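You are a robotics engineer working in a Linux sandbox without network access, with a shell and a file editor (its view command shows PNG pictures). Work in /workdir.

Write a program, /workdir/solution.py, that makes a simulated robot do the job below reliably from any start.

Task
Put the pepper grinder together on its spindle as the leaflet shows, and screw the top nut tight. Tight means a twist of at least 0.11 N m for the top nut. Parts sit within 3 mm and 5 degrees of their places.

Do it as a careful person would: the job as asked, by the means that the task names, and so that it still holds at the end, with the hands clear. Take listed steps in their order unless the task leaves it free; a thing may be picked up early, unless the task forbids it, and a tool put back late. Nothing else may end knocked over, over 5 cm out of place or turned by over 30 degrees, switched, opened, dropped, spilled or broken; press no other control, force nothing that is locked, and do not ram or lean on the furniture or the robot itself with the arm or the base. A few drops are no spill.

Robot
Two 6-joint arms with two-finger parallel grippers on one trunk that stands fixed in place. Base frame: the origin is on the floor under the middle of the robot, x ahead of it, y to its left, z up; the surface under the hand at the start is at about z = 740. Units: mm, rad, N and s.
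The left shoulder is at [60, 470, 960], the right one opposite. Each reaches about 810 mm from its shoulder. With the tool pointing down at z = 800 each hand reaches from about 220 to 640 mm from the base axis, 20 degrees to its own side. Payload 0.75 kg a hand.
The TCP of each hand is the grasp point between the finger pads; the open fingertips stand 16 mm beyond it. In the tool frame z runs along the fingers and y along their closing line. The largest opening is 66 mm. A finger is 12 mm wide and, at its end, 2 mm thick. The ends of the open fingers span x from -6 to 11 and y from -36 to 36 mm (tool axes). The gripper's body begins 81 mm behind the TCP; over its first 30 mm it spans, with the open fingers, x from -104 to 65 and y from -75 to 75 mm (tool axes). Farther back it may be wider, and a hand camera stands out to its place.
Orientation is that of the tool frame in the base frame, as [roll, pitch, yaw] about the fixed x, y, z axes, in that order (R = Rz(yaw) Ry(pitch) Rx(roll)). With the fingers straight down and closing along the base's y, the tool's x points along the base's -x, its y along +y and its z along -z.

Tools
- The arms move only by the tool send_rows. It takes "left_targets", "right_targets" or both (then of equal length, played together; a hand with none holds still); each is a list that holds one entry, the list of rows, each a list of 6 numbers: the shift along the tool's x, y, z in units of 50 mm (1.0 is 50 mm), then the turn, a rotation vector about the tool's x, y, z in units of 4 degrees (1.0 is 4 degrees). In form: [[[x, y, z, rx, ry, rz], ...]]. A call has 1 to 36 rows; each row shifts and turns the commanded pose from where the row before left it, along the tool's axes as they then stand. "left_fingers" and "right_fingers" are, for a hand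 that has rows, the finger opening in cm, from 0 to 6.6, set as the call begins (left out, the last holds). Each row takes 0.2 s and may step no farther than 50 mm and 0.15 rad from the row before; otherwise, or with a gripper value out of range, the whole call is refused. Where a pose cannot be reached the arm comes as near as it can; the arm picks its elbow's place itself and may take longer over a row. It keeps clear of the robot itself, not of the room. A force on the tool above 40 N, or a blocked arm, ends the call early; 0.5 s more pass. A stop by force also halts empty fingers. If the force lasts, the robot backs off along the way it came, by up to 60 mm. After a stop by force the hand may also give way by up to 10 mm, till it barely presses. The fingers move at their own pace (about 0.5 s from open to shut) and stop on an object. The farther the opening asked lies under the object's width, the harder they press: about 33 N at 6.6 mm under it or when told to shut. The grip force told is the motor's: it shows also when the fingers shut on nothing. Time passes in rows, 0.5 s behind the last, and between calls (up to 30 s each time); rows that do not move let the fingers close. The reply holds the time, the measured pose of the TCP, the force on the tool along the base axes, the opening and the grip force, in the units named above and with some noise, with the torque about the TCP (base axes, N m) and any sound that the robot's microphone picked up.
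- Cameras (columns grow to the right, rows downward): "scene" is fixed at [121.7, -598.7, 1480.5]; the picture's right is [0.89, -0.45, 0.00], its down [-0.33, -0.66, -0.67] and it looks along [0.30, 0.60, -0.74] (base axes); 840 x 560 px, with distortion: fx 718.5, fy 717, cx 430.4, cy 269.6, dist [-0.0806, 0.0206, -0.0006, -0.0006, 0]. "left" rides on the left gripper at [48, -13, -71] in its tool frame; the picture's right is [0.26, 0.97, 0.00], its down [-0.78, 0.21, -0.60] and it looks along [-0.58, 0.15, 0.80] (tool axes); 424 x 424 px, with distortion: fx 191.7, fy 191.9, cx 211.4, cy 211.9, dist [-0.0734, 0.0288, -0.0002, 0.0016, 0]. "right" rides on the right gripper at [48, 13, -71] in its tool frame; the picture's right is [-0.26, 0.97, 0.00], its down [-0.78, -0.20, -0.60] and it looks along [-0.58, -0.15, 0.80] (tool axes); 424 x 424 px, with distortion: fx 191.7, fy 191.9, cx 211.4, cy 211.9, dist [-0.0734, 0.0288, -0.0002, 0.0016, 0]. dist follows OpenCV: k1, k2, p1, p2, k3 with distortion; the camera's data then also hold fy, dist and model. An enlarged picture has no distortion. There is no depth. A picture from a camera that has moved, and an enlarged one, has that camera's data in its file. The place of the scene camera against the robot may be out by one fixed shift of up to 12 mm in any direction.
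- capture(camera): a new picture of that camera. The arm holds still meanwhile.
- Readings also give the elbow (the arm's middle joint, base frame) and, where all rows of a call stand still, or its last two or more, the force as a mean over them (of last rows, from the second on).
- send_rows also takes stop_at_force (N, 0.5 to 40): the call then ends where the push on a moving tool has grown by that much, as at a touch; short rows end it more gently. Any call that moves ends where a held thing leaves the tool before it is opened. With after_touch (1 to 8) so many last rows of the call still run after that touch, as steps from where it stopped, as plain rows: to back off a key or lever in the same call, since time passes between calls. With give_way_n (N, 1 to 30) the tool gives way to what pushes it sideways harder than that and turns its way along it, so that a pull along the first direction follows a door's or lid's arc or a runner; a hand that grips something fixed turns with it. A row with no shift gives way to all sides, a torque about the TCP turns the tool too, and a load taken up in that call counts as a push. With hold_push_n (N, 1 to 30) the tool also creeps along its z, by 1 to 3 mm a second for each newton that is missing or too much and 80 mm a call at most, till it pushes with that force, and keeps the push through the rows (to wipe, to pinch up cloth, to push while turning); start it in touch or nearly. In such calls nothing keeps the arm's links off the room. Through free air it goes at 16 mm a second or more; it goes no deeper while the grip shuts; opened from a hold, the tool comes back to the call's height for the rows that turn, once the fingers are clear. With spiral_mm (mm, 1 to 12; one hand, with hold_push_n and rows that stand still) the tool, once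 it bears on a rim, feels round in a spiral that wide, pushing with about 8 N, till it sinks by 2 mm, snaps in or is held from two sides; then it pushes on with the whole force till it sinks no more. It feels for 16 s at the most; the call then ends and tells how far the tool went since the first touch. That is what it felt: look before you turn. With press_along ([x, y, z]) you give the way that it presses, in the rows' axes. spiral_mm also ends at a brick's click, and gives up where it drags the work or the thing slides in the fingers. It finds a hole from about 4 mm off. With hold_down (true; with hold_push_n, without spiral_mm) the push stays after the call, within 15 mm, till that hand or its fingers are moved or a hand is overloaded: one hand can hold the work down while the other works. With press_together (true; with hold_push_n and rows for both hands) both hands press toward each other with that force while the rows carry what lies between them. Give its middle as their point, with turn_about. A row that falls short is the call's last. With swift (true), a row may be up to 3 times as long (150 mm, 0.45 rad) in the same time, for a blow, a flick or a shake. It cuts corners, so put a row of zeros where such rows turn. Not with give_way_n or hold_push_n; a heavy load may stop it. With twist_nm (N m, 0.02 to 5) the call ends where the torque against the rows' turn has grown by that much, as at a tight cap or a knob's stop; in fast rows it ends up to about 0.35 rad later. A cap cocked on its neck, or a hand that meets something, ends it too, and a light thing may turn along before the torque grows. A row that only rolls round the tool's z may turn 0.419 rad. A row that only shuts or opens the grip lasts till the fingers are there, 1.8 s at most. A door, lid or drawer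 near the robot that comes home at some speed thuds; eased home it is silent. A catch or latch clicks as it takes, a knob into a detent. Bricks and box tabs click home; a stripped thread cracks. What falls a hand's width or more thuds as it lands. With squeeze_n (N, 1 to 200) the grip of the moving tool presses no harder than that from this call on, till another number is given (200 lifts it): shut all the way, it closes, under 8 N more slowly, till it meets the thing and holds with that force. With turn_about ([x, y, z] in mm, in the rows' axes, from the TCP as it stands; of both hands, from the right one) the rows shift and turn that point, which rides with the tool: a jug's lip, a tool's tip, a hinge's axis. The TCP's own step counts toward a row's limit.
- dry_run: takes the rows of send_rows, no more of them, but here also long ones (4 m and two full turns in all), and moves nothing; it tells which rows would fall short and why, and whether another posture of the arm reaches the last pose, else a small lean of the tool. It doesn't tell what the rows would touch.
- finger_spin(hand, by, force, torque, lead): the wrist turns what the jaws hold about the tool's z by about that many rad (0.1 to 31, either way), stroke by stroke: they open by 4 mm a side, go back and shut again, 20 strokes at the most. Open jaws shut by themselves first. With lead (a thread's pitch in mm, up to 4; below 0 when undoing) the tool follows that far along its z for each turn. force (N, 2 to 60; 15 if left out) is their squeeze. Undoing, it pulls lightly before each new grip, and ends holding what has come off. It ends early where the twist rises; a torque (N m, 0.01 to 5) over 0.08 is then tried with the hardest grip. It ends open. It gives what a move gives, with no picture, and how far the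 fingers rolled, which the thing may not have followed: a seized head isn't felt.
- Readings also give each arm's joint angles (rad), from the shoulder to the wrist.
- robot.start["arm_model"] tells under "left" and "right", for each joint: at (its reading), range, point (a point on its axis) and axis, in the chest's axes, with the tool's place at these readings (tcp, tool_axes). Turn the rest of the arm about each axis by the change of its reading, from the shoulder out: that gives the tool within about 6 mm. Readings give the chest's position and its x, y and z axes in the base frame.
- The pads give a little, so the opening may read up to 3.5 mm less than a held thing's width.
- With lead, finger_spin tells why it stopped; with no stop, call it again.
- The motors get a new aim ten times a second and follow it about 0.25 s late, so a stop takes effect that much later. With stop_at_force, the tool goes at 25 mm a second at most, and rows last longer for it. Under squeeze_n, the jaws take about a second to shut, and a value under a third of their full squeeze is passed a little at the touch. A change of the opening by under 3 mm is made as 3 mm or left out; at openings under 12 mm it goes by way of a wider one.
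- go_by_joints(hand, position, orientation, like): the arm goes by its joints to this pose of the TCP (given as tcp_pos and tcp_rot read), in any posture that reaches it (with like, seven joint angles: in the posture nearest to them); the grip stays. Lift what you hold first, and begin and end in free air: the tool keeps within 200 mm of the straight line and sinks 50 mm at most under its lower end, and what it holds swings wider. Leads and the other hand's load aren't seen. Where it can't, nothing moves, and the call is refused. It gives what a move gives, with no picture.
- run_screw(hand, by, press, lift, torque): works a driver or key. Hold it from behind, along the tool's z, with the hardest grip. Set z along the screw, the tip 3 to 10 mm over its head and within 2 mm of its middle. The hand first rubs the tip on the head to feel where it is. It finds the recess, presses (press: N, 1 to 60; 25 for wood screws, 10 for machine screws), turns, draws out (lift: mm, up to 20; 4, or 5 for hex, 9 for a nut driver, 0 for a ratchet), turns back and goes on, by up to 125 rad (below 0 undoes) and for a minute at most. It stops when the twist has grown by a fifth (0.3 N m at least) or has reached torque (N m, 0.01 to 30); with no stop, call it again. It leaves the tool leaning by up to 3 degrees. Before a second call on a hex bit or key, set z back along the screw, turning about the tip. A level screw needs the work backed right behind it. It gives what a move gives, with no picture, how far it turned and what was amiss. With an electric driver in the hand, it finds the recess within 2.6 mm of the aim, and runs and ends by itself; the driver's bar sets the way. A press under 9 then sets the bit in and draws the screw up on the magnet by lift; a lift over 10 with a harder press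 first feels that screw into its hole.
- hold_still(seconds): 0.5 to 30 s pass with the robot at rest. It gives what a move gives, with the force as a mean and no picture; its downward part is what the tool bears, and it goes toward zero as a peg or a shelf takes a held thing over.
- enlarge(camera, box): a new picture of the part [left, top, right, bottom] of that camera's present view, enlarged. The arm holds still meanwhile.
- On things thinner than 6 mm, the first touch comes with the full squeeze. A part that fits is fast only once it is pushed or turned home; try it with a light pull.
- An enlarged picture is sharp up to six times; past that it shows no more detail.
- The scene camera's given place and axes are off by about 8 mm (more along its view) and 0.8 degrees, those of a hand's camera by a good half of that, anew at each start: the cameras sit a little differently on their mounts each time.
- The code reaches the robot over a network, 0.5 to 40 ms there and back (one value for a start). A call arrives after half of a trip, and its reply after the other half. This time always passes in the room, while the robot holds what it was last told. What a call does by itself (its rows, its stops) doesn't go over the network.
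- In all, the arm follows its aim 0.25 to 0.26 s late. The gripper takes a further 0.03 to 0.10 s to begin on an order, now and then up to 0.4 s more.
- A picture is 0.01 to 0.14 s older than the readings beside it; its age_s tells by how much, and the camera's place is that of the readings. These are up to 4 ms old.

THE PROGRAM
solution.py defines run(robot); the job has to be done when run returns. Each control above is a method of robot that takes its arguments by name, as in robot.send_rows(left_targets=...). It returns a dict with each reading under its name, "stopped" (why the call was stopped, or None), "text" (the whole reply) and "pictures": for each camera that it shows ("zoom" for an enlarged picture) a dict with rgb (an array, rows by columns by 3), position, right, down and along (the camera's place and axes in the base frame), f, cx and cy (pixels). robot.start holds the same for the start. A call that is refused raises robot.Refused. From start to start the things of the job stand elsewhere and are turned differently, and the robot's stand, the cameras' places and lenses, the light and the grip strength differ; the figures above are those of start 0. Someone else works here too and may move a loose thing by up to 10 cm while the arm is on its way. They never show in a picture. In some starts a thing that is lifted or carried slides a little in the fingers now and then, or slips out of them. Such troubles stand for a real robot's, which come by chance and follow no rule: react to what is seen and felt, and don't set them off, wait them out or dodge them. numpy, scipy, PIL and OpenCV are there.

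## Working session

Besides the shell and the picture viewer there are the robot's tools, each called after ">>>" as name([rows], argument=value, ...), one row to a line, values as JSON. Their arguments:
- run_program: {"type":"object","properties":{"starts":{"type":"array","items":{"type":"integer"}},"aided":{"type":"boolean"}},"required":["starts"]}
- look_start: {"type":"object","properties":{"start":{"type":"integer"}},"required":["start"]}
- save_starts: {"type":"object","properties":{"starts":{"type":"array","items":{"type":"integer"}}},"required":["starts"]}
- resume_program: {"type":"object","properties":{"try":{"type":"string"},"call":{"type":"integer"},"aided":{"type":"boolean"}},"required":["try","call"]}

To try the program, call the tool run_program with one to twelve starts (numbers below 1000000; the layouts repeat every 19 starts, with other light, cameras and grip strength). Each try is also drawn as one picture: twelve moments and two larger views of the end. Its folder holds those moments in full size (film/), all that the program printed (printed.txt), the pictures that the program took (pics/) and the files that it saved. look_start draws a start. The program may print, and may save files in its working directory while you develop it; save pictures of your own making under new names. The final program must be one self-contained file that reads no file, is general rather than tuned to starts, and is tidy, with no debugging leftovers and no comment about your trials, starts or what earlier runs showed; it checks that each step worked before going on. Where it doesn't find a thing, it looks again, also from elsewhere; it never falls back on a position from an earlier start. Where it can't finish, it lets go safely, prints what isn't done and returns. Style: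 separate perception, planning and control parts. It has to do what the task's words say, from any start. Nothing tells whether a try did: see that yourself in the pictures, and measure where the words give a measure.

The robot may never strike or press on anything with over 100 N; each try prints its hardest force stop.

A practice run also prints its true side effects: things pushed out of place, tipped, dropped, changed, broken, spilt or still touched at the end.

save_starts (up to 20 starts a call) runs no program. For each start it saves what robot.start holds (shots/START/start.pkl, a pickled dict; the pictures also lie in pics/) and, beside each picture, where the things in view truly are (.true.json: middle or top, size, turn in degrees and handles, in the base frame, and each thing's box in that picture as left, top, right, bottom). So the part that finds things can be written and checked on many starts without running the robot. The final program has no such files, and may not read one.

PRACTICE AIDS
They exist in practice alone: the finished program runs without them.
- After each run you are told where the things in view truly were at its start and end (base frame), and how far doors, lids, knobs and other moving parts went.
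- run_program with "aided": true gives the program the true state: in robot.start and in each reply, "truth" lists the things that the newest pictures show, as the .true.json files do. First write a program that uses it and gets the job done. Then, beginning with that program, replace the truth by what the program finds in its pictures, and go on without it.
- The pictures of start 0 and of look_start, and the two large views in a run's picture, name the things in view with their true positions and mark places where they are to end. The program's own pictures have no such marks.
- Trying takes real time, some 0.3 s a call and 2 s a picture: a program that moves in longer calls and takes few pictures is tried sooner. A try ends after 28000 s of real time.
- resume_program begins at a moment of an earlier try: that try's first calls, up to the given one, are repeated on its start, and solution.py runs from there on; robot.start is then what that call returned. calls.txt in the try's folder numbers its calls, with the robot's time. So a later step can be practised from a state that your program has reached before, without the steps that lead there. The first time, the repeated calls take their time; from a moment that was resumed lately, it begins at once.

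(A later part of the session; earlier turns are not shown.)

```bash
cd /workdir && sed -n 300,600p src/g_task.py; cat dev/dbg.py
```

```text
                                        world.bodies("foot", *world.stack))
        if np.isinf(grasp.cost):
            raise Setback(f"the {PARTS[name].title} cannot be threaded with this grip")
        rotation = grasp.tool[:3, :3]
        self.thread(arm, rotation)
        if name == "nut":
            self.stroke(arm, LOOSE_GAP, True)
        elif name == "barrel":
            self.pass_ring(arm, rotation)
        else:
            self.lower(arm, rotation, self.planner.stop_height(arm.side, name, arm.hold))
        world.last_seen[name] = world.places["foot"][:2, 3]
        self.let_go(arm, TABLE_Z + SPINDLE_TOP + 50 - arm.aim[2, 3])
        if not self.sight_threaded(arm.view(), name):
            raise Setback(f"the {PARTS[name].title} is not seen on the spindle")
        if name not in world.stack:
            raise Setback(f"the {PARTS[name].title} hangs over its seat")

    def sight_threaded(self, view, name):
        """Note where a part is on the spindle, which may have been dragged a little. False if it is not seen there."""
        world = self.world
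        fit = view.locate_threaded(name, world.seat(name), world.bodies("foot"))
        if fit.score < SURE_FIT:
            marks = [name] * is_broad(name) + [world.landmark()]
            if any(self.sight_grinder(view, (), mark, 25, CLEAR_FIT) for mark in marks):
                fit = view.locate_threaded(name, world.seat(name), world.bodies("foot"))
        if fit.score > CLEAR_FIT:
            world.take_in(name, fit.place)
        return fit.score > CLEAR_FIT

    def fetch(self, name):
        """Pick a part up with a grip that suits the spindle, if need be by way of a better spot."""
        for _ in range(6):
            grasp = self.planner.next_grasp(name, self.world.places[name])
            if np.isfinite(grasp.cost):
                break
            move = self.planner.relaying(name)
            if move:
                self.carry(*move)
            else:
                self.make_room(name)
        else:
            raise Failure(f"no hand can bring the {PARTS[name].title} to the spindle")
        arm = self.pick(name, grasp)
        if name == "nut" and not on_wrist_axis(arm.hold):
            raise Setback("the top nut sits askew in the fingers")
        return arm

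    def thread(self, arm, rotation):
        for offset in ENTRY_OFFSETS:
            if self.enter(arm, rotation, self.sight_tip(arm, rotation) + rotation @ offset * [1, 1, 0]):
                return
            self.lift(arm, SPINDLE_TOP + 25)
        raise Setback(f"the {PARTS[arm.part].title} did not go onto the spindle")

    def sight_grinder(self, view, load, mark=None, reach=10, enough=MIN_FIT):
        """Bring the grinder's place up to date from one of its parts. False if that is not seen."""
        world = self.world
        mark = mark or world.landmark()
        others = [*load, *world.bodies(mark, "foot"), (SPINDLE_ROD, world.places["foot"])]
        fit = view.locate(shape(mark), world.seat(mark), reach, others)
        if fit.score > enough:
            world.places["foot"] = pose(position=fit.place[:3, 3] - PARTS[mark].seat * UP)
        return fit.score > enough

    def sight_ring(self, view, load):
        """Note how far the ring burr, which has some play, sits off the middle of the foot that was just seen."""
        world = self.world
        others = [*load, *world.bodies("ring", "foot"), (SPINDLE_ROD, world.places["foot"])]
        fit = view.locate(SOLIDS["ring"], world.seat("ring"), 3, others, depth=0.3)
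        if fit.score > 0.45:
            world.ring_shift = (fit.place - world.seat("ring"))[:3, 3] * [1, 1, 0]

    def sight_tip(self, arm, rotation):
        """Where the spindle's tip is, from a look at it from either side."""
        world, name = self.world, arm.part
        on_tip = upright_pose(arm.hold, rotation, world.places["foot"][:3, 3] + SPINDLE_TOP * UP)
        sights = []
        for tool in self.planner.tip_looks(arm.side, name, arm.hold, on_tip):
            self.go(arm, tool)
            view = arm.view()
            self.measure_hold(arm, view)
            if name == "nut" and not on_wrist_axis(arm.hold, 1.5):
                raise Setback("the top nut sits askew in the fingers")
            load = [(SOLIDS[name], view.tool @ arm.hold)]
            seen = self.sight_grinder(view, load)
            if seen and name == "barrel":
                self.sight_ring(view, load)
            end = view.locate(SPINDLE_END, world.places["foot"], 4, load + world.bodies("foot"), depth=1.0)
            if end.score < MIN_FIT:
                if not seen:
                    world.forget("foot")
                raise Setback("the spindle's tip is not seen")
            sights.append((view.camera[:3, 3], transform(end.place, SPINDLE_TOP * UP)))
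        tip = crossing(sights)
        world.places["foot"] = standing(tip)
        return tip

    def enter(self, arm, rotation, tip):
        """Set the held part over the tip and push it on a little way. False if it does not go on."""
        def over_tip(height):
            return upright_pose(arm.hold, rotation, tip + height * UP)

        arm.follow([over_tip(height) for height in (25, 25, 25, 18, 12, 10)])
        arm.correct(1.0)
        for _ in range(3):
            bottom = arm.hold[:3, 3]
            if not arm.settle(over_tip(2), bottom, 16, 0.5 if SOLIDS[arm.part].r[0] < 5 else 2):
                return False
            self.measure_hold(arm, arm.view())
            if np.linalg.norm(arm.hold[:2, 3] - bottom[:2]) < 0.6:
                break
        for depth in np.arange(1, 22, 2.0):
            arm.straight(over_tip(-depth), 2)
            if tip[2] - arm.bottom[2] > 6 or arm.push > TOUCH:
                break
        self.check_grip(arm)
        return tip[2] - arm.bottom[2] > (2.5 if arm.part == "nut" else 6)

    def lower(self, arm, rotation, height, shift=0.0):
        """Follow the spindle down till the part's bottom is this high over the table. False if it meets something."""
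        low = self.world.places["foot"][:3, 3] + shift + height * UP
        for _ in range(30):
            if arm.bottom[2] < low[2] + 1.5 or arm.push > TOUCH:
                break
            arm.correct(0.6)
            left = transform(arm.aim, arm.hold[:3, 3])[2] - low[2]
            arm.straight(upright_pose(arm.hold, rotation, low + max(left - 15, 0) * UP), 5)
        return arm.bottom[2] < low[2] + 3

    def pass_ring(self, arm, rotation):
        """Steer the barrel, which has little room there, over the ring burr, and feel for the way if it lands on it."""
        world = self.world
        for _ in range(3):
            self.lower(arm, rotation, RING_TOP + 14, world.ring_shift)
            view = arm.view()
            self.measure_hold(arm, view)
            self.sight_grinder(view, [(SOLIDS["barrel"], view.tool @ arm.hold)], reach=18)
            world.places["foot"] = standing(world.places["foot"][:3, 3])
            shift = 0.85 * world.ring_shift
            over_ring = upright_pose(arm.hold, rotation, world.places["foot"][:3, 3] + shift + (RING_TOP + 4) * UP)
            arm.settle(over_ring, arm.hold[:3, 3], 16, 0.6)
            if self.lower(arm, rotation, RING_TOP - 8, shift):
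                self.lower(arm, rotation, self.planner.stop_height(arm.side, "barrel", arm.hold))
                return
            arm.bear_down(FEELING_PUSH, spiral_mm=4)
            arm.ease_off()
            self.measure_hold(arm, arm.view())
            if arm.bottom[2] < TABLE_Z + RING_TOP - 7:
                return
            self.lift(arm, RING_TOP + 25)
        raise Setback("the barrel did not go over the ring burr")

    def lift(self, arm, height):
        """Draw the held part up the spindle till its bottom is at this height over the table."""
        for _ in range(12):
            left = TABLE_Z + height - arm.bottom[2]
            if left < 3:
                break
            arm.straight(shifted(arm.aim, min(left, 20) * UP), 6)
            arm.correct(0.6)

    def lift_off(self, arm):
        """Draw the held part off the spindle, if it is on it."""
        if "foot" in self.world.places and off_axis(arm.tool @ arm.hold, self.world.places["foot"]) < BARREL_PLAY:
            self.lift(arm, SPINDLE_TOP + 10)

    # ---- the nut

    def tighten(self):
        """Run the nut down with one hand, stroke by stroke, while the other holds the barrel."""
        turning, steadying = self.planner.tightening(self.world.places["foot"])
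        arm, holder = self.use(turning.side), self.arms[steadying.side]
        self.go(arm, shifted(turning.tool, hover_height("nut") * UP), open_width("nut"))
        gaps = [self.sight_nut(arm.view(), LOOSE_GAP / 2, 6)[1]]
        try:
            self.steady(holder, steadying.tool)
            tight = False
            for _ in range(14):
                place, gap = self.sight_nut(arm.view(), gaps[-1], 3)
                self.tight = tight and gap < SEATED_GAP
                if self.tight:
                    return
                gaps.append(gap)
                self.take(arm, "nut", place, turn_onto(arm.tool[:3, 2], -UP) @ arm.tool[:3, :3])
                stalled = len(gaps) > 3 and gaps[-3] - gap < 0.6
                tight = self.stroke(arm, gap, gap > ENGAGED_GAP or (stalled and gap > SEATED_GAP))
                self.let_go(arm, 32)
                arm.roll_to(-ROLL_SPAN, 0.41)
            raise Failure("the top nut did not come tight")
        finally:
            self.withdraw(holder)

    def sight_nut(self, view, gap, reach):
        """The nut's place on the spindle, and how far it is over its seat."""
        world, nut = self.world, SOLIDS["nut"]
        if not self.sight_grinder(view, [(nut, shifted(world.seat("nut"), gap * UP))]):
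            world.forget("foot")
            raise Setback("the grinder is not where it was")
        fit = view.locate(nut, shifted(world.seat("nut"), gap * UP), reach, depth=reach / 2)
        if fit.score < MIN_FIT:
            world.stack.remove("nut")
            raise Setback("the top nut is not seen on the spindle")
        return fit.place, fit.place[2, 3] - world.seat("nut")[2, 3]

    def steady(self, holder, tool):
        """Grip the barrel from the side."""
        holder.travel(self.planner.swing(holder.side, holder.aim, backed_off(tool)), FULL_OPENING)
        holder.correct(1.0)
        fit = holder.view().locate(GRINDER, self.world.places["foot"], 10, depth=5.0, tilt=0.03)
        if fit.score < MIN_FIT:
            raise Setback("the other hand does not see the barrel")
        goal = steady_poses(fit.place, turn_onto(UP, fit.place[:3, 2]) @ tool[:3, :3])
        for stop in (backed_off(goal), goal):
            holder.straight(stop, 10)
            holder.correct(1.0)
        if holder.settle(goal, STEADY_PAD, 10, 1.0):
            holder.fingers(0)
        if not grips(holder.opening, "barrel", STEADY_HEIGHT - PARTS["barrel"].seat):
            raise Setback("the other hand did not get hold of the barrel")

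    def withdraw(self, holder):
        holder.fingers(FULL_OPENING)
        holder.straight(backed_off(holder.aim), 15)
        holder.travel(self.planner.swing(holder.side, holder.aim, station(holder.side, *PARKING)))

    def stroke(self, arm, gap, pushing):
        """Turn the held nut as far as the wrist goes. True if it has come tight."""
        if pushing:
            arm.bear_down(START_PUSH)
            arm.roll_to(ROLL_SPAN, 0.3, hold_push_n=START_PUSH, twist_nm=TIGHT_TWIST)
            arm.ease_off()
            return False
        twists = [0.0]
        while arm.roll < ROLL_SPAN - 0.05:
            if not arm.roll_to(min(arm.roll + (0.3 if gap < SEATED_GAP else 1.8), ROLL_SPAN), 0.2):
                return False
            twists.append(arm.twist)
            if np.mean(twists[-2:]) > TIGHT_TWIST:
                return True
        return False


def grips(opening, name, height=None):
    """Whether shut fingers at this opening have the part between them; the pads give a little."""
    solid = SOLIDS[name]
    width = grip_width(name) if height is None else 2 * solid.r[np.abs(solid.z - height) < 15].max()
    return -4.8 < opening - width < 3


def on_wrist_axis(hold, leeway=1.0):
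    return np.hypot(*hold[:2, 3]) < 1.6 * leeway and np.hypot(*hold[:2, 2]) < 0.05 * leeway


def between_pads(name, hold):
    """A part's pose in the tool frame once the pads have centred it and set it square to them."""
    grip = grip_point(name, hold) * [1, 0, 1]
    rotation = turn_onto(hold[:3, 2], unit(hold[:3, 2] * [1, 0, 1])) @ hold[:3, :3]
    return pose(rotation, grip - PARTS[name].grip * rotation[:, 2])


def run(robot):
    job = Job(robot)
    try:
        job.run()
    except Exception as error:  # whatever has ended the work, the hands still have to let go
        print(f"Stopped: {error!r}")
    job.finish()
    undone = ", ".join(job.undone())
    print(f"Not done: {undone}" if undone else "The grinder is together and its top nut is tight.")


# ---- development only
import pickle, time, sys, traceback
np.set_printoptions(precision=2, suppress=True, linewidth=220)
LOG = []; FITS = []; TAG = ['']; OUT = open('out.txt', 'w'); TRUTH = {}; NCALL = [0]; KEEP = True
_N={'pepper grinder foot':'foot','cone burr':'cone','ring burr':'ring','spindle bush':'bush','pepper grinder barrel':'barrel','spindle guide':'guide','pepper grinder head':'head','brass collar':'collar','top nut':'nut'}
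def say(*a): print(NCALL[0], *a, file=OUT, flush=True)
class Tap:
    def __init__(s, robot):
        s._r = robot; s.start = robot.start; s.Refused = robot.Refused
    def __getattr__(s, name):
        f = getattr(s._r, name)
        def call(**kw):
            r = f(**kw); NCALL[0] += 1
            TRUTH.update({_N[t['name']]: t for t in r.get('truth', []) or [] if t['name'] in _N})
            o = dict(r)
            o['pictures'] = {c: {k: (cv2.imencode('.png', v)[1] if k == 'rgb' else v) for k, v in p.items()} for c, p in r.get('pictures', {}).items()}
            LOG.append(dict(name=name, kw=kw, r=o, tag=TAG[-1]))
            for k in r:
                if 'out of reach' in k: say('   SHORT', r[k])
            if r.get('stopped'): say('   STOPPED', name, r['stopped'])
            for l in r['text'].split('\n'):
                if 'sound' in l or 'heard' in l: say('   ', l)
            return r
        return call
def tru(n):
    t = TRUTH.get(n); return t and (t['centre'], t['tilt'])
def wrap(cls, name, after=None, tag=True):
    f = getattr(cls, name)
    def g(self, *a, **k):
        if tag: TAG.append(name)
        try: r = f(self, *a, **k)
        finally:
            if tag: TAG.pop()
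        if after: after(self, r, *a, **k)
        return r
    setattr(cls, name, g)
def sname(so): return next((n for n, s in [*SOLIDS.items(), ('base', BARE_FOOT), ('tip', SPINDLE_END), ('all', GRINDER)] if s is so), '?')
def deg(a): return np.degrees(a)
def _loc(v, f, so, place, reach, others=(), **k):
    c = UP * (167 if so is SPINDLE_END else so.height / 2)
    say('    locate', TAG[-1], sname(so), '%.2f' % f.score, transform(f.place, c), 'd', transform(f.place, c) - transform(place, c), 'tilt %.1f' % deg(angle_between(f.place[:3, 2], place[:3, 2])))
    FITS.append(dict(call=len(LOG), n=NCALL[0], tag=TAG[-1], name=sname(so), score=f.score, guess=inverse(v.camera) @ place, fit=inverse(v.camera) @ f.place, camera=v.camera, mount=v.model.mount, opening=v.opening, others=[(sname(s), inverse(v.camera) @ p) for s, p in others]))
wrap(View, 'locate', _loc, False)
def _fol(a, r, tools, *x, **k):
    say('      %s %s rows %d' % (a.side[0], TAG[-1], len(tools)), a.tool[:3, 3], 'miss', a.tool[:3, 3] - tools[-1][:3, 3], deg(turn_vector(a.tool[:3, :3] @ tools[-1][:3, :3].T)).round(1), 'F', np.array(a.reply[a.side + '_contact_force']).round(), 'op', a.opening)
wrap(Arm, 'follow', _fol, False)
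wrap(Arm, 'settle')
def _rl(a, r, *x, **k):
    say('    ROLL' if len(x) > 1 else '    BEAR', x, k, 'q5 %.2f' % a.angles[5], a.tool[:3, 3], 'F', a.reply[a.side + '_contact_force'], 'T', a.reply[a.side + '_torque'], 'op', a.opening, a.reply[a.side + '_finger_force'])
wrap(Arm, 'roll_to', _rl); wrap(Arm, 'bear_down', _rl); wrap(Arm, 'ease_off')
wrap(Job, 'sight_grinder', lambda j, r, *a, **k: say('      true', *[(n, *[int(c) for c in TRUTH[n]['centre']], int(TRUTH[n]['yaw']), TRUTH[n]['tilt']) for n in ('foot', 'nut') if n in TRUTH]), False)
def _surv(j, r):
    say('survey', {n: p[:2, 3].round() for n, p in j.world.places.items()}, 'wall', j.world.wall)
    for s, m in j.world.calibration.models.items(): say(s, deg(m.errors[:6]), m.errors[6:9], m.given_mount[:3, 3], m.reading_offset)
wrap(Job, 'survey', _surv)
wrap(Job, 'pick', lambda j, r, n, g: say('PICKED', n, g.side, 'tilt %.0f yaw %.0f' % (deg(np.arccos(-g.tool[2, 2])), deg(np.arctan2(-g.tool[0, 1], g.tool[1, 1]))), 'grip at', transform(r.hold, PARTS[n].grip * UP), 'axis', r.hold[:3, 2], tru(n)))
wrap(Job, 'measure_hold', lambda j, r, a, v: say('    hold', transform(a.hold, PARTS[a.part].grip * UP), deg(np.arctan2(a.hold[:2, 2], -a.hold[2, 2]))))
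wrap(Job, 'sight_tip', lambda j, r, *a: say('  TIP', r, tru('foot')))
wrap(Job, 'enter', lambda j, r, a, *x: say('  ENTER', a.part, r))
wrap(View, 'locate_threaded', lambda v, r, n, seat, o: say('SEAT', n, '%.2f' % r.score, r.place[:3, 3] - seat[:3, 3], tru(n), tru('foot')))
wrap(Job, 'lower', lambda j, r, a, ro, h, *x: say('  LOWER', a.part, r, '%.1f' % (a.bottom[2] - TABLE_Z - h)))
for n in ('pass_ring', 'set_down', 'look_at', 'go', 'let_go', 'take', 'steady', 'withdraw'): wrap(Job, n)
wrap(Job, 'find', lambda j, r, n: say('FOUND', n, j.world.places.get(n, np.eye(4))[:3, 2:].T.ravel(), tru(n)))
def desc(t): return 'none' if t is None else 'tilt %.0f yaw %.0f bank %.0f at %s' % (deg(np.arctan2(t[2, 0], -t[2, 2])) * -1, deg(np.arctan2(-t[0, 1], t[1, 1])), deg(np.arcsin(t[2, 1])), t[:3, 3].round())
wrap(Planner, 'making_room', lambda p, r, n: say('MAKEROOM', n, r and (r.name, r.spot[:2, 3])), False)
wrap(World, 'candidates', lambda w, r, v, n: say('  CAND', n, *['%.2f %s lean %.0f head %.0f;' % (f.score, transform(f.place, shape(n).middle).round(), deg(np.arccos(np.clip(f.place[2, 2], -1, 1))), deg(heading_of(f.place))) for f in r], tru(n)), False)
wrap(Job, 'sight_ring', lambda j, r, *a: say('  RINGSHIFT', j.world.ring_shift), False)
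wrap(Planner, 'righting', lambda p, r, n: say('RIGHTING', n, r[0].side, desc(r[0].tool), '%.1f' % r[0].cost), False)
_sd = Job.set_down
def set_down(j, a, tool): say('SETDOWN', a.part, a.side, desc(tool), 'lean %.0f' % deg(np.arccos(np.clip((tool @ a.hold)[2, 2], -1, 1)))); return _sd(j, a, tool)
Job.set_down = set_down
wrap(Job, 'sight_nut', lambda j, r, *a: say('  GAP %.1f' % r[1], 'rel', 'nut' in TRUTH and 'foot' in TRUTH and (TRUTH['nut']['yaw'] - TRUTH['foot']['yaw']) % 360))
wrap(Job, 'stroke', lambda j, r, a, *x: say('  STROKE', x, r))
wrap(Job, 'tighten')
def snap(j, what):
    w = j.world; c = w.calibration
    pickle.dump(dict(what=what, models={s: (m.errors, m.seen_tcp, m.given_mount, m.reading_offset) for s, m in c.models.items()}, cal=(c.marks, [tuple(x) for x in c.sightings]),
        world={k: v for k, v in vars(w).items() if k != 'calibration'},
        arms={s: {k: v for k, v in vars(a).items() if k not in ('robot', 'model', 'reply')} for s, a in j.arms.items()},
        job={k: v for k, v in vars(j).items() if k not in ('robot', 'world', 'planner', 'arms', 'working')}, working=j.working and j.working.side), open('snap_%d.pkl' % NCALL[0], 'wb'))
    say('SNAP', what[0])
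def restore(robot, run, call):
    D = pickle.load(open('/workdir/runs/%s/log.pkl' % run, 'rb')); S = pickle.load(open('/workdir/runs/%s/snap_%d.pkl' % (run, call), 'rb'))
    robot.start = D['start']; j = Job(robot); c = j.world.calibration; NCALL[0] = call
    for s, m in c.models.items(): vars(m).update(zip(('errors', 'seen_tcp', 'given_mount', 'reading_offset'), S['models'][s]))
    c.marks, c.sightings = S['cal'][0], [Sighting(*x) for x in S['cal'][1]]
    vars(j.world).update(S['world']); vars(j).update(S['job']); j.working = j.arms.get(S['working'])
    for s, a in j.arms.items(): vars(a).update(S['arms'][s])
    return j, S['what']
def before(name, what):
    f = getattr(Job, name)
    def g(j, *a): snap(j, what(j)); return f(j, *a)
    setattr(Job, name, g)
before('recover', lambda j: (j.world.next_part() if j.foot_placed else 'foot',))
_jr = Job.run
def _jrun(j):
    try: _jr(j)
    except Failure: raise
    except Exception: say(traceback.format_exc()); raise
Job.run = _jrun
_run = run
def run(robot):
    robot = Tap(robot); _print = print
    globals()['print'] = lambda *a, **k: _print(*a, **k) if 'file' in k else (say('PRINT', *a), _print(*a))
    try: globals().get('experiment', _run)(robot)
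    except Exception: say(traceback.format_exc()); _print(traceback.format_exc()[-300:])
    finally: import resource; say('CPU', time.process_time(), 'MB', resource.getrusage(resource.RUSAGE_SELF).ru_maxrss // 1024); pickle.dump(dict(start=robot.start, log=LOG, fits=FITS), open('log.pkl', 'wb'))
```

```bash
cd /workdir && sed -n 300,327p src/e_plan.py && dev/mk.sh dev/dbg.py && rm -rf src_042 && cp -r src src_042
```

```text
    def tightening(self, foot):
        """The best grasps of the nut by one hand and of the barrel by the other."""
        pairs = [(self.turning(one, foot), self.steadying(other, foot)) for one, other in itertools.permutations(SIDES)]
        return min(pairs, key=lambda pair: pair[0].cost + pair[1].cost)

    def room_at(self, name, spots):
        """How far the part would be from the nearest other thing at each of these spots."""
        gaps = [np.linalg.norm(spots - post[:2], axis=1) - post[2] for post in self.posts(self.world.bodies(name))]
        return np.min(gaps + [self.world.wall - spots[:, 0]], 0) - SOLIDS[name].radius

    def free_spots(self, name, count):
        """Roomy spots among the parts, near the middle between the arms and away from the edges, the best first."""
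        spots = self.world.grid(8, SOLIDS[name].radius)
        room = self.room_at(name, spots)
        merit = np.minimum(room, 42) + 0.3 * np.minimum(self.world.inset(spots), 95)
        merit -= 0.7 * np.maximum(spots[:, 0] - 380, 0) + 0.15 * np.abs(spots[:, 1])
        merit[room < 12] = -np.inf
        chosen = []
        while len(chosen) < count and np.isfinite(merit.max(initial=-np.inf)):
            chosen.append(spots[merit.argmax()])
            merit[np.linalg.norm(spots - chosen[-1], axis=1) < 35] = -np.inf
        return [standing(spot) for spot in chosen]

    def job_cost(self, foot):
        """The cost of the rest of the job with the foot at this place; a part that needs a new grip counts high."""
        total = 2 * sum(grasp.cost for grasp in self.tightening(foot)) + 12 * self.exposure(foot[:3, 3])
        names = [name for name in PARTS if name in self.world.places and name != "foot"]
        for index, name in enumerate(names):
2387 solution.py
```

>>> run_program(starts=[28,31,35,36,37,39], aided=true)

```text
start 28: the program ran to its end; ended at 728 s after 703 calls; force stops 0; side effects: none; picture: runs/042_start28/film.png
truly, at the start (base frame, mm): pepper grinder foot middle [511.0, -172.0, 823.0], turned -173.0 degrees; cone burr middle [530.0, -29.0, 749.0], turned 23.0 degrees; ring burr middle [405.0, 94.0, 748.0], turned 121.0 degrees; spindle bush middle [417.0, 28.0, 752.0], turned -90.0 degrees; pepper grinder barrel middle [490.0, 49.0, 787.0], turned -141.0 degrees; spindle guide middle [390.0, -242.0, 747.0], turned 31.0 degrees; pepper grinder head middle [549.0, 176.0, 756.0], turned -153.0 degrees; brass collar middle [490.0, -255.0, 744.0], turned -111.0 degrees; top nut middle [450.0, -75.0, 750.0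], turned 41.0 degrees
truly, at the end (base frame, mm): pepper grinder foot middle [392.0, -133.0, 823.0], turned -169.0 degrees; pepper grinder barrel middle [392.0, -133.0, 801.0], turned 168.0 degrees; spindle guide middle [392.0, -133.0, 849.0], turned -31.0 degrees; pepper grinder head middle [392.0, -134.0, 873.0], turned -151.0 degrees; brass collar middle [392.0, -134.0, 893.0], turned -58.0 degrees; top nut middle [392.0, -133.0, 907.0], turned 46.0 degrees
The grinder is together and its top nut is tight.

start 31: the program ran to its end; ended at 749 s after 655 calls; force stops 0; side effects: none; picture: runs/042_start31/film.png
truly, at the start (base frame, mm): pepper grinder foot middle [310.0, 104.0, 823.0], turned 166.0 degrees; cone burr middle [264.0, -336.0, 749.0], turned 45.0 degrees; ring burr middle [306.0, 24.0, 748.0], turned -128.0 degrees; spindle bush middle [286.0, -44.0, 752.0], turned -12.0 degrees; pepper grinder barrel middle [292.0, 226.0, 787.0], turned -23.0 degrees; spindle guide middle [417.0, -290.0, 747.0], turned -62.0 degrees; pepper grinder head middle [403.0, -19.0, 756.0], turned -15.0 degrees; brass collar middle [384.0, -174.0, 744.0], turned -34.0 degrees; top nut middle [307.0, -163.0, 750.0], turned 102.0 degrees; leaflet middle [574.0, -165.0, 873.0], turned -90.0 degrees; leaflet middle [566.0, 260.0, 873.0], turned 90.0 degrees
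truly, at the end (base frame, mm): pepper grinder foot middle [314.0, 101.0, 823.0], turned 163.0 degrees; pepper grinder barrel middle [314.0, 102.0, 801.0], turned -64.0 degrees; spindle guide middle [314.0, 101.0, 849.0], turned 34.0 degrees; pepper grinder head middle [314.0, 101.0, 873.0], turned 16.0 degrees; brass collar middle [314.0, 101.0, 893.0], turned 56.0 degrees; top nut middle [314.0, 101.0, 907.0], turned 6.0 degrees; leaflet middle [566.0, 260.0, 873.0], turned 90.0 degrees
Setback: the fingers did not get hold of the brass collar
The grinder is together and its top nut is tight.

start 35: the program ran to its end; ended at 741 s after 703 calls; force stops 0; side effects: none; picture: runs/042_start35/film.png
truly, at the start (base frame, mm): pepper grinder foot middle [303.0, 270.0, 823.0], turned 146.0 degrees; cone burr middle [380.0, -62.0, 749.0], turned -6.0 degrees; ring burr middle [477.0, 55.0, 748.0], turned 173.0 degrees; spindle bush middle [409.0, 73.0, 752.0], turned 159.0 degrees; pepper grinder barrel middle [396.0, 182.0, 787.0], turned -135.0 degrees; spindle guide middle [359.0, -179.0, 747.0], turned -2.0 degrees; pepper grinder head middle [288.0, -16.0, 756.0], turned -135.0 degrees; brass collar middle [416.0, -105.0, 744.0], turned -147.0 degrees; top nut middle [287.0, -92.0, 750.0], turned -60.0 degrees; leaflet middle [624.0, -65.0, 873.0], turned -90.0 degrees; leaflet middle [616.0, 360.0, 873.0], turned 90.0 degrees
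truly, at the end (base frame, mm): pepper grinder foot middle [346.0, 43.0, 823.0], turned 119.0 degrees; pepper grinder barrel middle [345.0, 42.0, 801.0], turned -113.0 degrees; spindle guide middle [345.0, 43.0, 849.0], turned -40.0 degrees; pepper grinder head middle [346.0, 43.0, 873.0], turned -164.0 degrees; brass collar middle [346.0, 43.0, 893.0], turned 168.0 degrees; top nut middle [346.0, 43.0, 907.0], turned 161.0 degrees; leaflet middle [616.0, 360.0, 873.0], turned 90.0 degrees
The grinder is together and its top nut is tight.

start 36: the program ran to its end; ended at 682 s after 655 calls; force stops 0; side effects: none; picture: runs/042_start36/film.png
truly, at the start (base frame, mm): pepper grinder foot middle [290.0, 213.0, 823.0], turned 167.0 degrees; cone burr middle [304.0, 131.0, 749.0], turned -37.0 degrees; ring burr middle [398.0, -45.0, 748.0], turned -9.0 degrees; spindle bush middle [361.0, 338.0, 752.0], turned -144.0 degrees; pepper grinder barrel middle [416.0, 276.0, 787.0], turned 61.0 degrees; spindle guide middle [467.0, 50.0, 747.0], turned -142.0 degrees; pepper grinder head middle [281.0, 387.0, 756.0], turned -29.0 degrees; brass collar middle [409.0, 177.0, 744.0], turned -88.0 degrees; top nut middle [393.0, -147.0, 750.0], turned -167.0 degrees; leaflet middle [616.0, 460.0, 873.0], turned 90.0 degrees; leaflet middle [624.0, 35.0, 873.0], turned -90.0 degrees
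truly, at the end (base frame, mm): pepper grinder foot middle [320.0, 1.0, 823.0], turned 79.0 degrees; pepper grinder barrel middle [321.0, 1.0, 801.0], turned -19.0 degrees; spindle guide middle [320.0, 1.0, 849.0], turned 162.0 degrees; pepper grinder head middle [320.0, 1.0, 873.0], turned 43.0 degrees; brass collar middle [320.0, 1.0, 893.0], turned 171.0 degrees; top nut middle [320.0, 1.0, 907.0], turned 113.0 degrees; leaflet middle [616.0, 460.0, 873.0], turned 90.0 degrees
The grinder is together and its top nut is tight.

start 37: the program ran to its end; ended at 796 s after 741 calls; force stops 0; side effects: none; picture: runs/042_start37/film.png
truly, at the start (base frame, mm): pepper grinder foot middle [300.0, 92.0, 823.0], turned -21.0 degrees; cone burr middle [328.0, 310.0, 749.0], turned -52.0 degrees; ring burr middle [302.0, 12.0, 748.0], turned 130.0 degrees; spindle bush middle [431.0, -73.0, 752.0], turned 82.0 degrees; pepper grinder barrel middle [381.0, 111.0, 787.0], turned -89.0 degrees; spindle guide middle [445.0, -143.0, 747.0], turned 28.0 degrees; pepper grinder head middle [415.0, 33.0, 756.0], turned 21.0 degrees; brass collar middle [300.0, -153.0, 744.0], turned 48.0 degrees; top nut middle [269.0, -220.0, 750.0], turned -138.0 degrees; leaflet middle [624.0, -65.0, 873.0], turned -90.0 degrees; leaflet middle [616.0, 360.0, 873.0], turned 90.0 degrees
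truly, at the end (base frame, mm): pepper grinder foot middle [366.0, -38.0, 823.0], turned -53.0 degrees; pepper grinder barrel middle [365.0, -37.0, 801.0], turned -85.0 degrees; spindle guide middle [366.0, -38.0, 849.0], turned -78.0 degrees; pepper grinder head middle [366.0, -38.0, 873.0], turned 151.0 degrees; brass collar middle [366.0, -38.0, 893.0], turned 100.0 degrees; top nut middle [366.0, -38.0, 907.0], turned 168.0 degrees; leaflet middle [616.0, 360.0, 873.0], turned 90.0 degrees
Setback: the spindle guide hangs over its seat
The grinder is together and its top nut is tight.

start 39: the program ran to its end; ended at 745 s after 691 calls; force stops 0; side effects: none; picture: runs/042_start39/film.png
truly, at the start (base frame, mm): pepper grinder foot middle [432.0, -123.0, 823.0], turned 78.0 degrees; cone burr middle [454.0, 38.0, 749.0], turned -13.0 degrees; ring burr middle [349.0, 104.0, 748.0], turned 73.0 degrees; spindle bush middle [338.0, 22.0, 752.0], turned 64.0 degrees; pepper grinder barrel middle [424.0, 141.0, 787.0], turned 17.0 degrees; spindle guide middle [276.0, -190.0, 747.0], turned -118.0 degrees; pepper grinder head middle [367.0, 280.0, 756.0], turned -107.0 degrees; brass collar middle [475.0, -243.0, 744.0], turned 159.0 degrees; top nut middle [382.0, -19.0, 750.0], turned 21.0 degrees; leaflet middle [624.0, -65.0, 873.0], turned -90.0 degrees
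truly, at the end (base frame, mm): pepper grinder foot middle [392.0, -95.0, 823.0], turned 36.0 degrees; pepper grinder barrel middle [392.0, -95.0, 801.0], turned 40.0 degrees; spindle guide middle [392.0, -95.0, 849.0], turned -60.0 degrees; pepper grinder head middle [392.0, -96.0, 873.0], turned -60.0 degrees; brass collar middle [392.0, -95.0, 893.0], turned -142.0 degrees; top nut middle [392.0, -95.0, 907.0], turned -79.0 degrees; leaflet middle [616.0, 360.0, 873.0], turned 90.0 degrees
Setback: the spindle guide is not where it was
The grinder is together and its top nut is tight.
```

```bash
cd /workdir; grep -n -B28 -A12 "PRINT Setback" runs/042_start31/out.txt | cut -c1-200; echo ------; grep -n -B32 -A22 "PRINT Setback" runs/042_start37/out.txt | cut -c1-200
```

```text
338-368     hold [ 2.02 -0.54  9.76] [-19.06   0.09]
339-369       l enter rows 2 [307.77  96.99 929.39] miss [-0.09  0.19  0.53] [0.3 0.  0.1] F [ 2. -1.  5.] op 49.9
340-370       l enter rows 1 [307.77  97.41 926.89] miss [-0.09  0.6   0.03] [0.3 0.  0.2] F [1. 0. 5.] op 49.9
341-371       l enter rows 1 [307.27  97.32 924.79] miss [-0.59  0.52 -0.07] [0.4 0.1 0.2] F [-0.  1.  4.] op 49.9
342-372       l enter rows 1 [307.67  96.93 923.29] miss [-0.19  0.12  0.43] [0.4 0.1 0.2] F [ 1. -2.  4.] op 49.9
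343-372   ENTER head True
344-373       l lower rows 4 [308.    96.34 908.01] miss [ 0.14 -0.47 -0.1 ] [-0.2 -0.1  0.1] F [ 0. -2.  5.] op 49.9
345-374       l lower rows 3 [307.91  96.34 892.5 ] miss [ 0.05 -0.47 -0.55] [-0.1 -0.1 -0. ] F [ 1. -2.  5.] op 49.9
346-375       l lower rows 3 [307.34  97.51 882.21] miss [-0.52  0.71  0.33] [-0.2 -0.2  0. ] F [ 1. -1.  5.] op 49.9
347-375   LOWER head True 0.3
348-376       l let_go rows 2 [306.94  98.42 880.6 ] miss [-0.92  1.61 -1.28] [0.2 0.  0. ] F [-3.  4.  1.] op 66.0
349-377       l let_go rows 6 [306.26 100.   940.45] miss [ -1.59   3.19 -16.55] [ 1.8  1.  -0.1] F [ 1. -1. -9.] op 66.0
350-379     locate locate_threaded head 0.60 [308.24  95.92 873.56] d [-0.03  0.43  0.56] tilt 0.2
351-379     locate locate_threaded head 0.65 [308.24  95.95 873.57] d [0.   0.03 0.01] tilt 0.4
352-379 SEAT head 0.65 [-0.04  0.28  0.57] ([313.0, 100.0, 873.0], 0) ([313.0, 100.0, 823.0], 0)
353-379 SNAP collar
354-380       l go rows 13 [ 276.92  450.34 1046.11] miss [-3.08  0.34 -3.89] [-0.5  0.7 -0. ] F [ 1. -0. -6.] op 66.0
355-381       r go rows 11 [ 373.89 -178.32  803.08] miss [1.79 0.07 2.33] [ 0.4 -0.1  0.1] F [-6. -9.  2.] op 40.0
356-383     locate look_at collar 0.65 [ 379.69 -181.77  742.79] d [ 4.38 -2.21 -1.21] tilt 0.4
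357-384       r take rows 3 [ 375.41 -179.13  770.42] miss [-1.18  1.51  2.86] [ 0.2 -0.1  0.3] F [-3. -2.  5.] op 40.0
358-385       r settle rows 5 [ 375.8  -182.79  757.97] miss [-0.79 -2.16 -1.6 ] [-0.4  0.3 -0.3] F [-5. -6.  5.] op 40.0
359-386       r settle rows 5 [ 377.99 -180.26  759.41] miss [ 1.4   0.38 -0.16] [ 0.  -0.1 -0.3] F [-4. -4.  6.] op 40.0
360-387       r settle rows 5 [ 378.28 -179.56  761.26] miss [1.69 1.07 1.69] [ 0.1 -0.1  0. ] F [-1. -2.  5.] op 40.0
361-388       r settle rows 5 [ 378.17 -177.91  760.62] miss [1.58 2.72 1.05] [ 0.5 -0.4  0.2] F [2. 2. 5.] op 40.0
362-389       r settle rows 5 [ 375.39 -181.19  758.92] miss [-1.2  -0.56 -0.65] [-0.1  0.3  0.1] F [-1. -1.  4.] op 40.0
363-390       r take rows 2 [ 376.59 -181.62  758.42] miss [ 0.   -0.98 -1.15] [-0.4 -0.2 -0.1] F [-0.  0.  3.] op 0.0
364-391       r take rows 2 [ 376.8  -181.3   758.32] miss [ 0.2  -0.67 -1.25] [-0.3 -0.3 -0.3] F [2. 0. 3.] op 40.0
365-392       r take rows 3 [ 374.36 -184.81  786.56] miss [ -2.23  -4.18 -13.01] [-1.1  0.4 -0.1] F [ 3.  4. -9.] op 40.0
366:392 PRINT Setback: the fingers did not get hold of the brass collar
367-392 SNAP collar
368-393       r find rows 11 [ 377.25 -183.52  951.37] miss [ 0.65 -2.9  -8.63] [-0.8  0.5 -0.3] F [ 2.  1. -8.] op 40.0
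369-394       r go rows 12 [ 333.93 -219.88  957.06] miss [ 0.23  0.45 -2.94] [-0.   0.3 -0.1] F [8. 8. 0.] op 66.0
370-396   CAND collar 0.76 [ 413. -229.  744.] lean 0 head -0; ([424.0, -224.0, 744.0], 0)
371-396 FOUND collar [   0.     -0.      1.    413.1  -229.49  740.  ] ([424.0, -224.0, 744.0], 0)
372-397       r go rows 17 [ 408.43 -225.89  801.04] miss [-0.06 -0.27  0.65] [ 0.6 -0.   0.2] F [-6. -7.  4.] op 40.0
373-399     locate look_at collar 0.64 [ 416.36 -228.92  741.8 ] d [ 3.26  0.57 -2.2 ] tilt 0.6
374-400       r take rows 3 [ 411.56 -225.1   767.15] miss [-0.31  0.03  1.01] [-0.1  0.1 -0.1] F [-6. -6.  5.] op 40.0
375-401       r settle rows 5 [ 412.53 -224.73  759.38] miss [0.66 0.4  1.23] [-0.2  0.1 -0.1] F [-6. -6.  5.] op 40.0
376-402       r settle rows 5 [ 413.31 -224.22  758.96] miss [1.44 0.92 0.81] [ 0.  -0.1 -0.3] F [-3. -3.  5.] op 40.0
377-403       r settle rows 5 [ 413.3  -224.29  759.82] miss [1.42 0.84 1.68] [ 0.3 -0.3 -0.2] F [-1.  0.  4.] op 40.0
378-404       r settle rows 5 [ 413.17 -223.9   758.89] miss [1.3  1.24 0.75] [ 0.3 -0.1  0.3] F [0. 1. 5.] op 40.0
------
293-351       true ('foot', 369, -32, 823, -22, 0) ('nut', 269, -220, 750, -138, 0)
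294-352     locate sight_tip tip 0.85 [370.53 -32.06 909.11] d [-0.06 -0.26  0.72] tilt 0.2
295-353       r go rows 7 [393.02 -48.36 943.78] miss [  0.77   0.   -11.79] [-1.1  0.6  0. ] F [10. 12. -0.] op 47.6
296-355     locate measure_hold guide 0.93 [393.66 -45.83 924.43] d [-0.01 -0.   -0.08] tilt 0.1
297-355     hold [ 2.33  0.48 15.24] [-19.73   0.03]
298-356     locate sight_tip barrel 0.74 [370.61 -31.73 802.41] d [ 0.02  0.07 -0.49] tilt 0.1
299-356       true ('foot', 369, -32, 823, -22, 0) ('nut', 269, -220, 750, -138, 0)
300-357     locate sight_tip tip 0.81 [370.86 -32.69 908.48] d [ 0.25 -0.86  0.56] tilt 0.1
301-357   TIP [371.24 -31.92 907.67] ([369.0, -32.0, 823.0], 0)
302-358       r enter rows 6 [369.78 -33.39 940.48] miss [-0.4   1.33 -3.82] [-0.4  0.1  0.2] F [4. 7. 2.] op 47.6
303-359       r settle rows 5 [369.81 -34.46 935.81] miss [-0.37  0.26 -0.49] [-0.2  0.1 -0.1] F [5. 7. 2.] op 47.6
304-361     locate measure_hold guide 0.93 [370.74 -31.93 916.39] d [-0. -0.  0.] tilt 0.0
305-361     hold [ 2.33  0.48 15.24] [-19.72   0.04]
306-362       r enter rows 2 [370.56 -34.64 934.13] miss [0.37 0.07 0.83] [ 0.  -0.2  0. ] F [4. 6. 2.] op 47.6
307-363       r enter rows 1 [370.46 -34.84 933.43] miss [ 0.27 -0.12  2.13] [ 0.  -0.2  0. ] F [4. 5. 1.] op 47.6
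308-364       r enter rows 1 [370.53 -35.03 931.74] miss [ 0.34 -0.31  2.44] [ 0.1 -0.2  0. ] F [3. 4. 3.] op 47.6
309-365       r enter rows 1 [370.62 -34.83 931.44] miss [ 0.43 -0.11  4.14] [ 0.2 -0.2 -0.1] F [0. 2. 4.] op 47.6
310-366       r enter rows 1 [370.29 -34.72 930.55] miss [ 0.1  -0.    5.25] [ 0.3 -0.3 -0. ] F [2. 2. 3.] op 47.6
311-367       r enter rows 1 [370.66 -34.4  929.87] miss [0.47 0.32 6.57] [ 0.4 -0.4 -0. ] F [1. 1. 4.] op 47.6
312-368       r enter rows 1 [370.84 -34.39 928.67] miss [0.65 0.32 7.37] [ 0.5 -0.4 -0. ] F [0. 0. 5.] op 47.6
313-369       r enter rows 1 [371.11 -34.08 926.47] miss [0.92 0.64 7.17] [ 0.5 -0.4 -0. ] F [ 0. -0.  4.] op 47.6
314-369   ENTER guide True
315-370       r lower rows 3 [370.68 -34.79 911.79] miss [ 0.49 -0.07  3.17] [ 0.3 -0.3 -0. ] F [-1. -4.  3.] op 47.6
316-371       r lower rows 3 [370.53 -34.21 897.29] miss [0.35 0.5  1.75] [ 0.3 -0.1 -0.1] F [1. 0. 4.] op 47.6
317-372       r lower rows 3 [370.6  -34.82 883.3 ] miss [ 0.41 -0.11  1.71] [ 0.1 -0.  -0.1] F [0. 0. 5.] op 47.6
318-373       r lower rows 3 [371.85 -33.51 876.18] miss [1.66 1.21 5.55] [ 0.4 -0.5 -0.1] F [-1. -2. 11.] op 47.4
319-373   LOWER guide False 5.6
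320-374       r let_go rows 2 [371.17 -34.81 870.55] miss [ 0.98 -0.09 -0.08] [-0.1 -0.1 -0.1] F [0. 0. 4.] op 66.0
321-375       r let_go rows 6 [368.16 -37.68 936.21] miss [ -2.03  -2.96 -20.79] [-1.7  1.3 -0.1] F [ 2.  3. -6.] op 66.0
322-377     locate locate_threaded guide 0.32 [371.64 -30.88 852.47] d [0.4  1.03 2.97] tilt 0.1
323-377     locate locate_threaded guide 0.79 [371.29 -32.18 855.56] d [-0.35 -1.29  3.09] tilt 4.6
324-377 SEAT guide 0.79 [ 0.47 -0.69  6.09] ([369.0, -32.0, 855.0], 5) ([369.0, -32.0, 823.0], 0)
325:377 PRINT Setback: the spindle guide hangs over its seat
326-377 SNAP guide
327-377 MAKEROOM guide ('head', array([376.01,  98.66]))
328-378       r go rows 15 [ 281.54 -448.15 1046.24] miss [ 1.54  1.85 -3.76] [ 0.6 -0.   0.2] F [7. 2. 2.] op 66.0
329-379       l go rows 22 [418.55  38.74 816.72] miss [0.82 3.15 0.06] [ 0.4 -0.2  0.2] F [-10.   9.   3.] op 65.6
330-381     locate look_at head 0.64 [416.96  32.79 756.84] d [-0.2   0.42  0.84] tilt 0.2
331-382       l take rows 4 [417.26  36.1  772.21] miss [-0.27  0.06  0.73] [ 0.2  0.4 -0.4] F [-9.  8.  4.] op 65.6
332-383       l settle rows 5 [419.65  33.42 766.8 ] miss [ 2.12 -2.62  3.32] [-1.  -0.4  0.1] F [ 2. -1.  4.] op 65.6
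333-384       l settle rows 5 [416.89  36.88 761.65] miss [-0.64  0.84 -1.83] [0.6 0.2 0. ] F [-3.  4.  5.] op 65.6
334-385       l settle rows 5 [417.55  35.23 762.47] miss [ 0.01 -0.81 -1.02] [ 0.1 -0.1 -0. ] F [0. 0. 3.] op 65.6
335-386       l take rows 2 [417.18  34.55 762.57] miss [-0.36 -1.49 -0.92] [-0.1 -0.3  0. ] F [ 1. -2.  4.] op 50.6
336-387       l pick rows 6 [414.42  36.76 784.74] miss [ -3.11   0.72 -18.75] [ 0.6  0.8 -0.1] F [ 9. -9. -8.] op 50.6
337-389     locate measure_hold head 0.66 [413.59  34.57 778.96] d [-0.42 -0.33 -0.53] tilt 0.6
338-389     hold [ 2.75 -0.35  9.12] [-29.37   0.06]
339-389 PICKED head left tilt 30 yaw -100 grip at [ 2.75 -0.35  9.12] axis [-0.49  0.   -0.87] ([412.0, 34.0, 779.0], 1)
340-389 SETDOWN head left tilt 29 yaw -0 bank 0 at [374.  99. 762.] lean 0
341-390       l go rows 18 [375.26 101.37 803.91] miss [1.32 2.36 1.61] [ 0.2 -0.   0.3] F [-5.  9.  3.] op 50.6
342-392     locate measure_hold head 0.69 [377.35 100.81 797.21] d [-0.02  0.01 -0.08] tilt 0.0
343-392     hold [ 2.8  -0.34  9.18] [-29.37   0.05]
344-393       l set_down rows 4 [373.06 100.25 772.06] miss [-0.89  1.26 -0.31] [0.4 0.1 0.2] F [-3.  7.  4.] op 50.6
345-394       l settle rows 5 [374.85  96.37 767.69] miss [ 0.89 -2.63  2.31] [-0.5 -0.5 -0.3] F [-1.  2.  5.] op 50.6
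346-395       l settle rows 5 [373.94  97.99 765.44] miss [-0.02 -1.01  0.07] [-0.2  0.3 -0.3] F [-1.  1.  5.] op 50.6
347-396       l set_down rows 3 [374.13  98.14 763.03] miss [ 0.17 -0.85  2.65] [-0.2  0.1 -0.2] F [-4.  4. 10.] op 50.6
```

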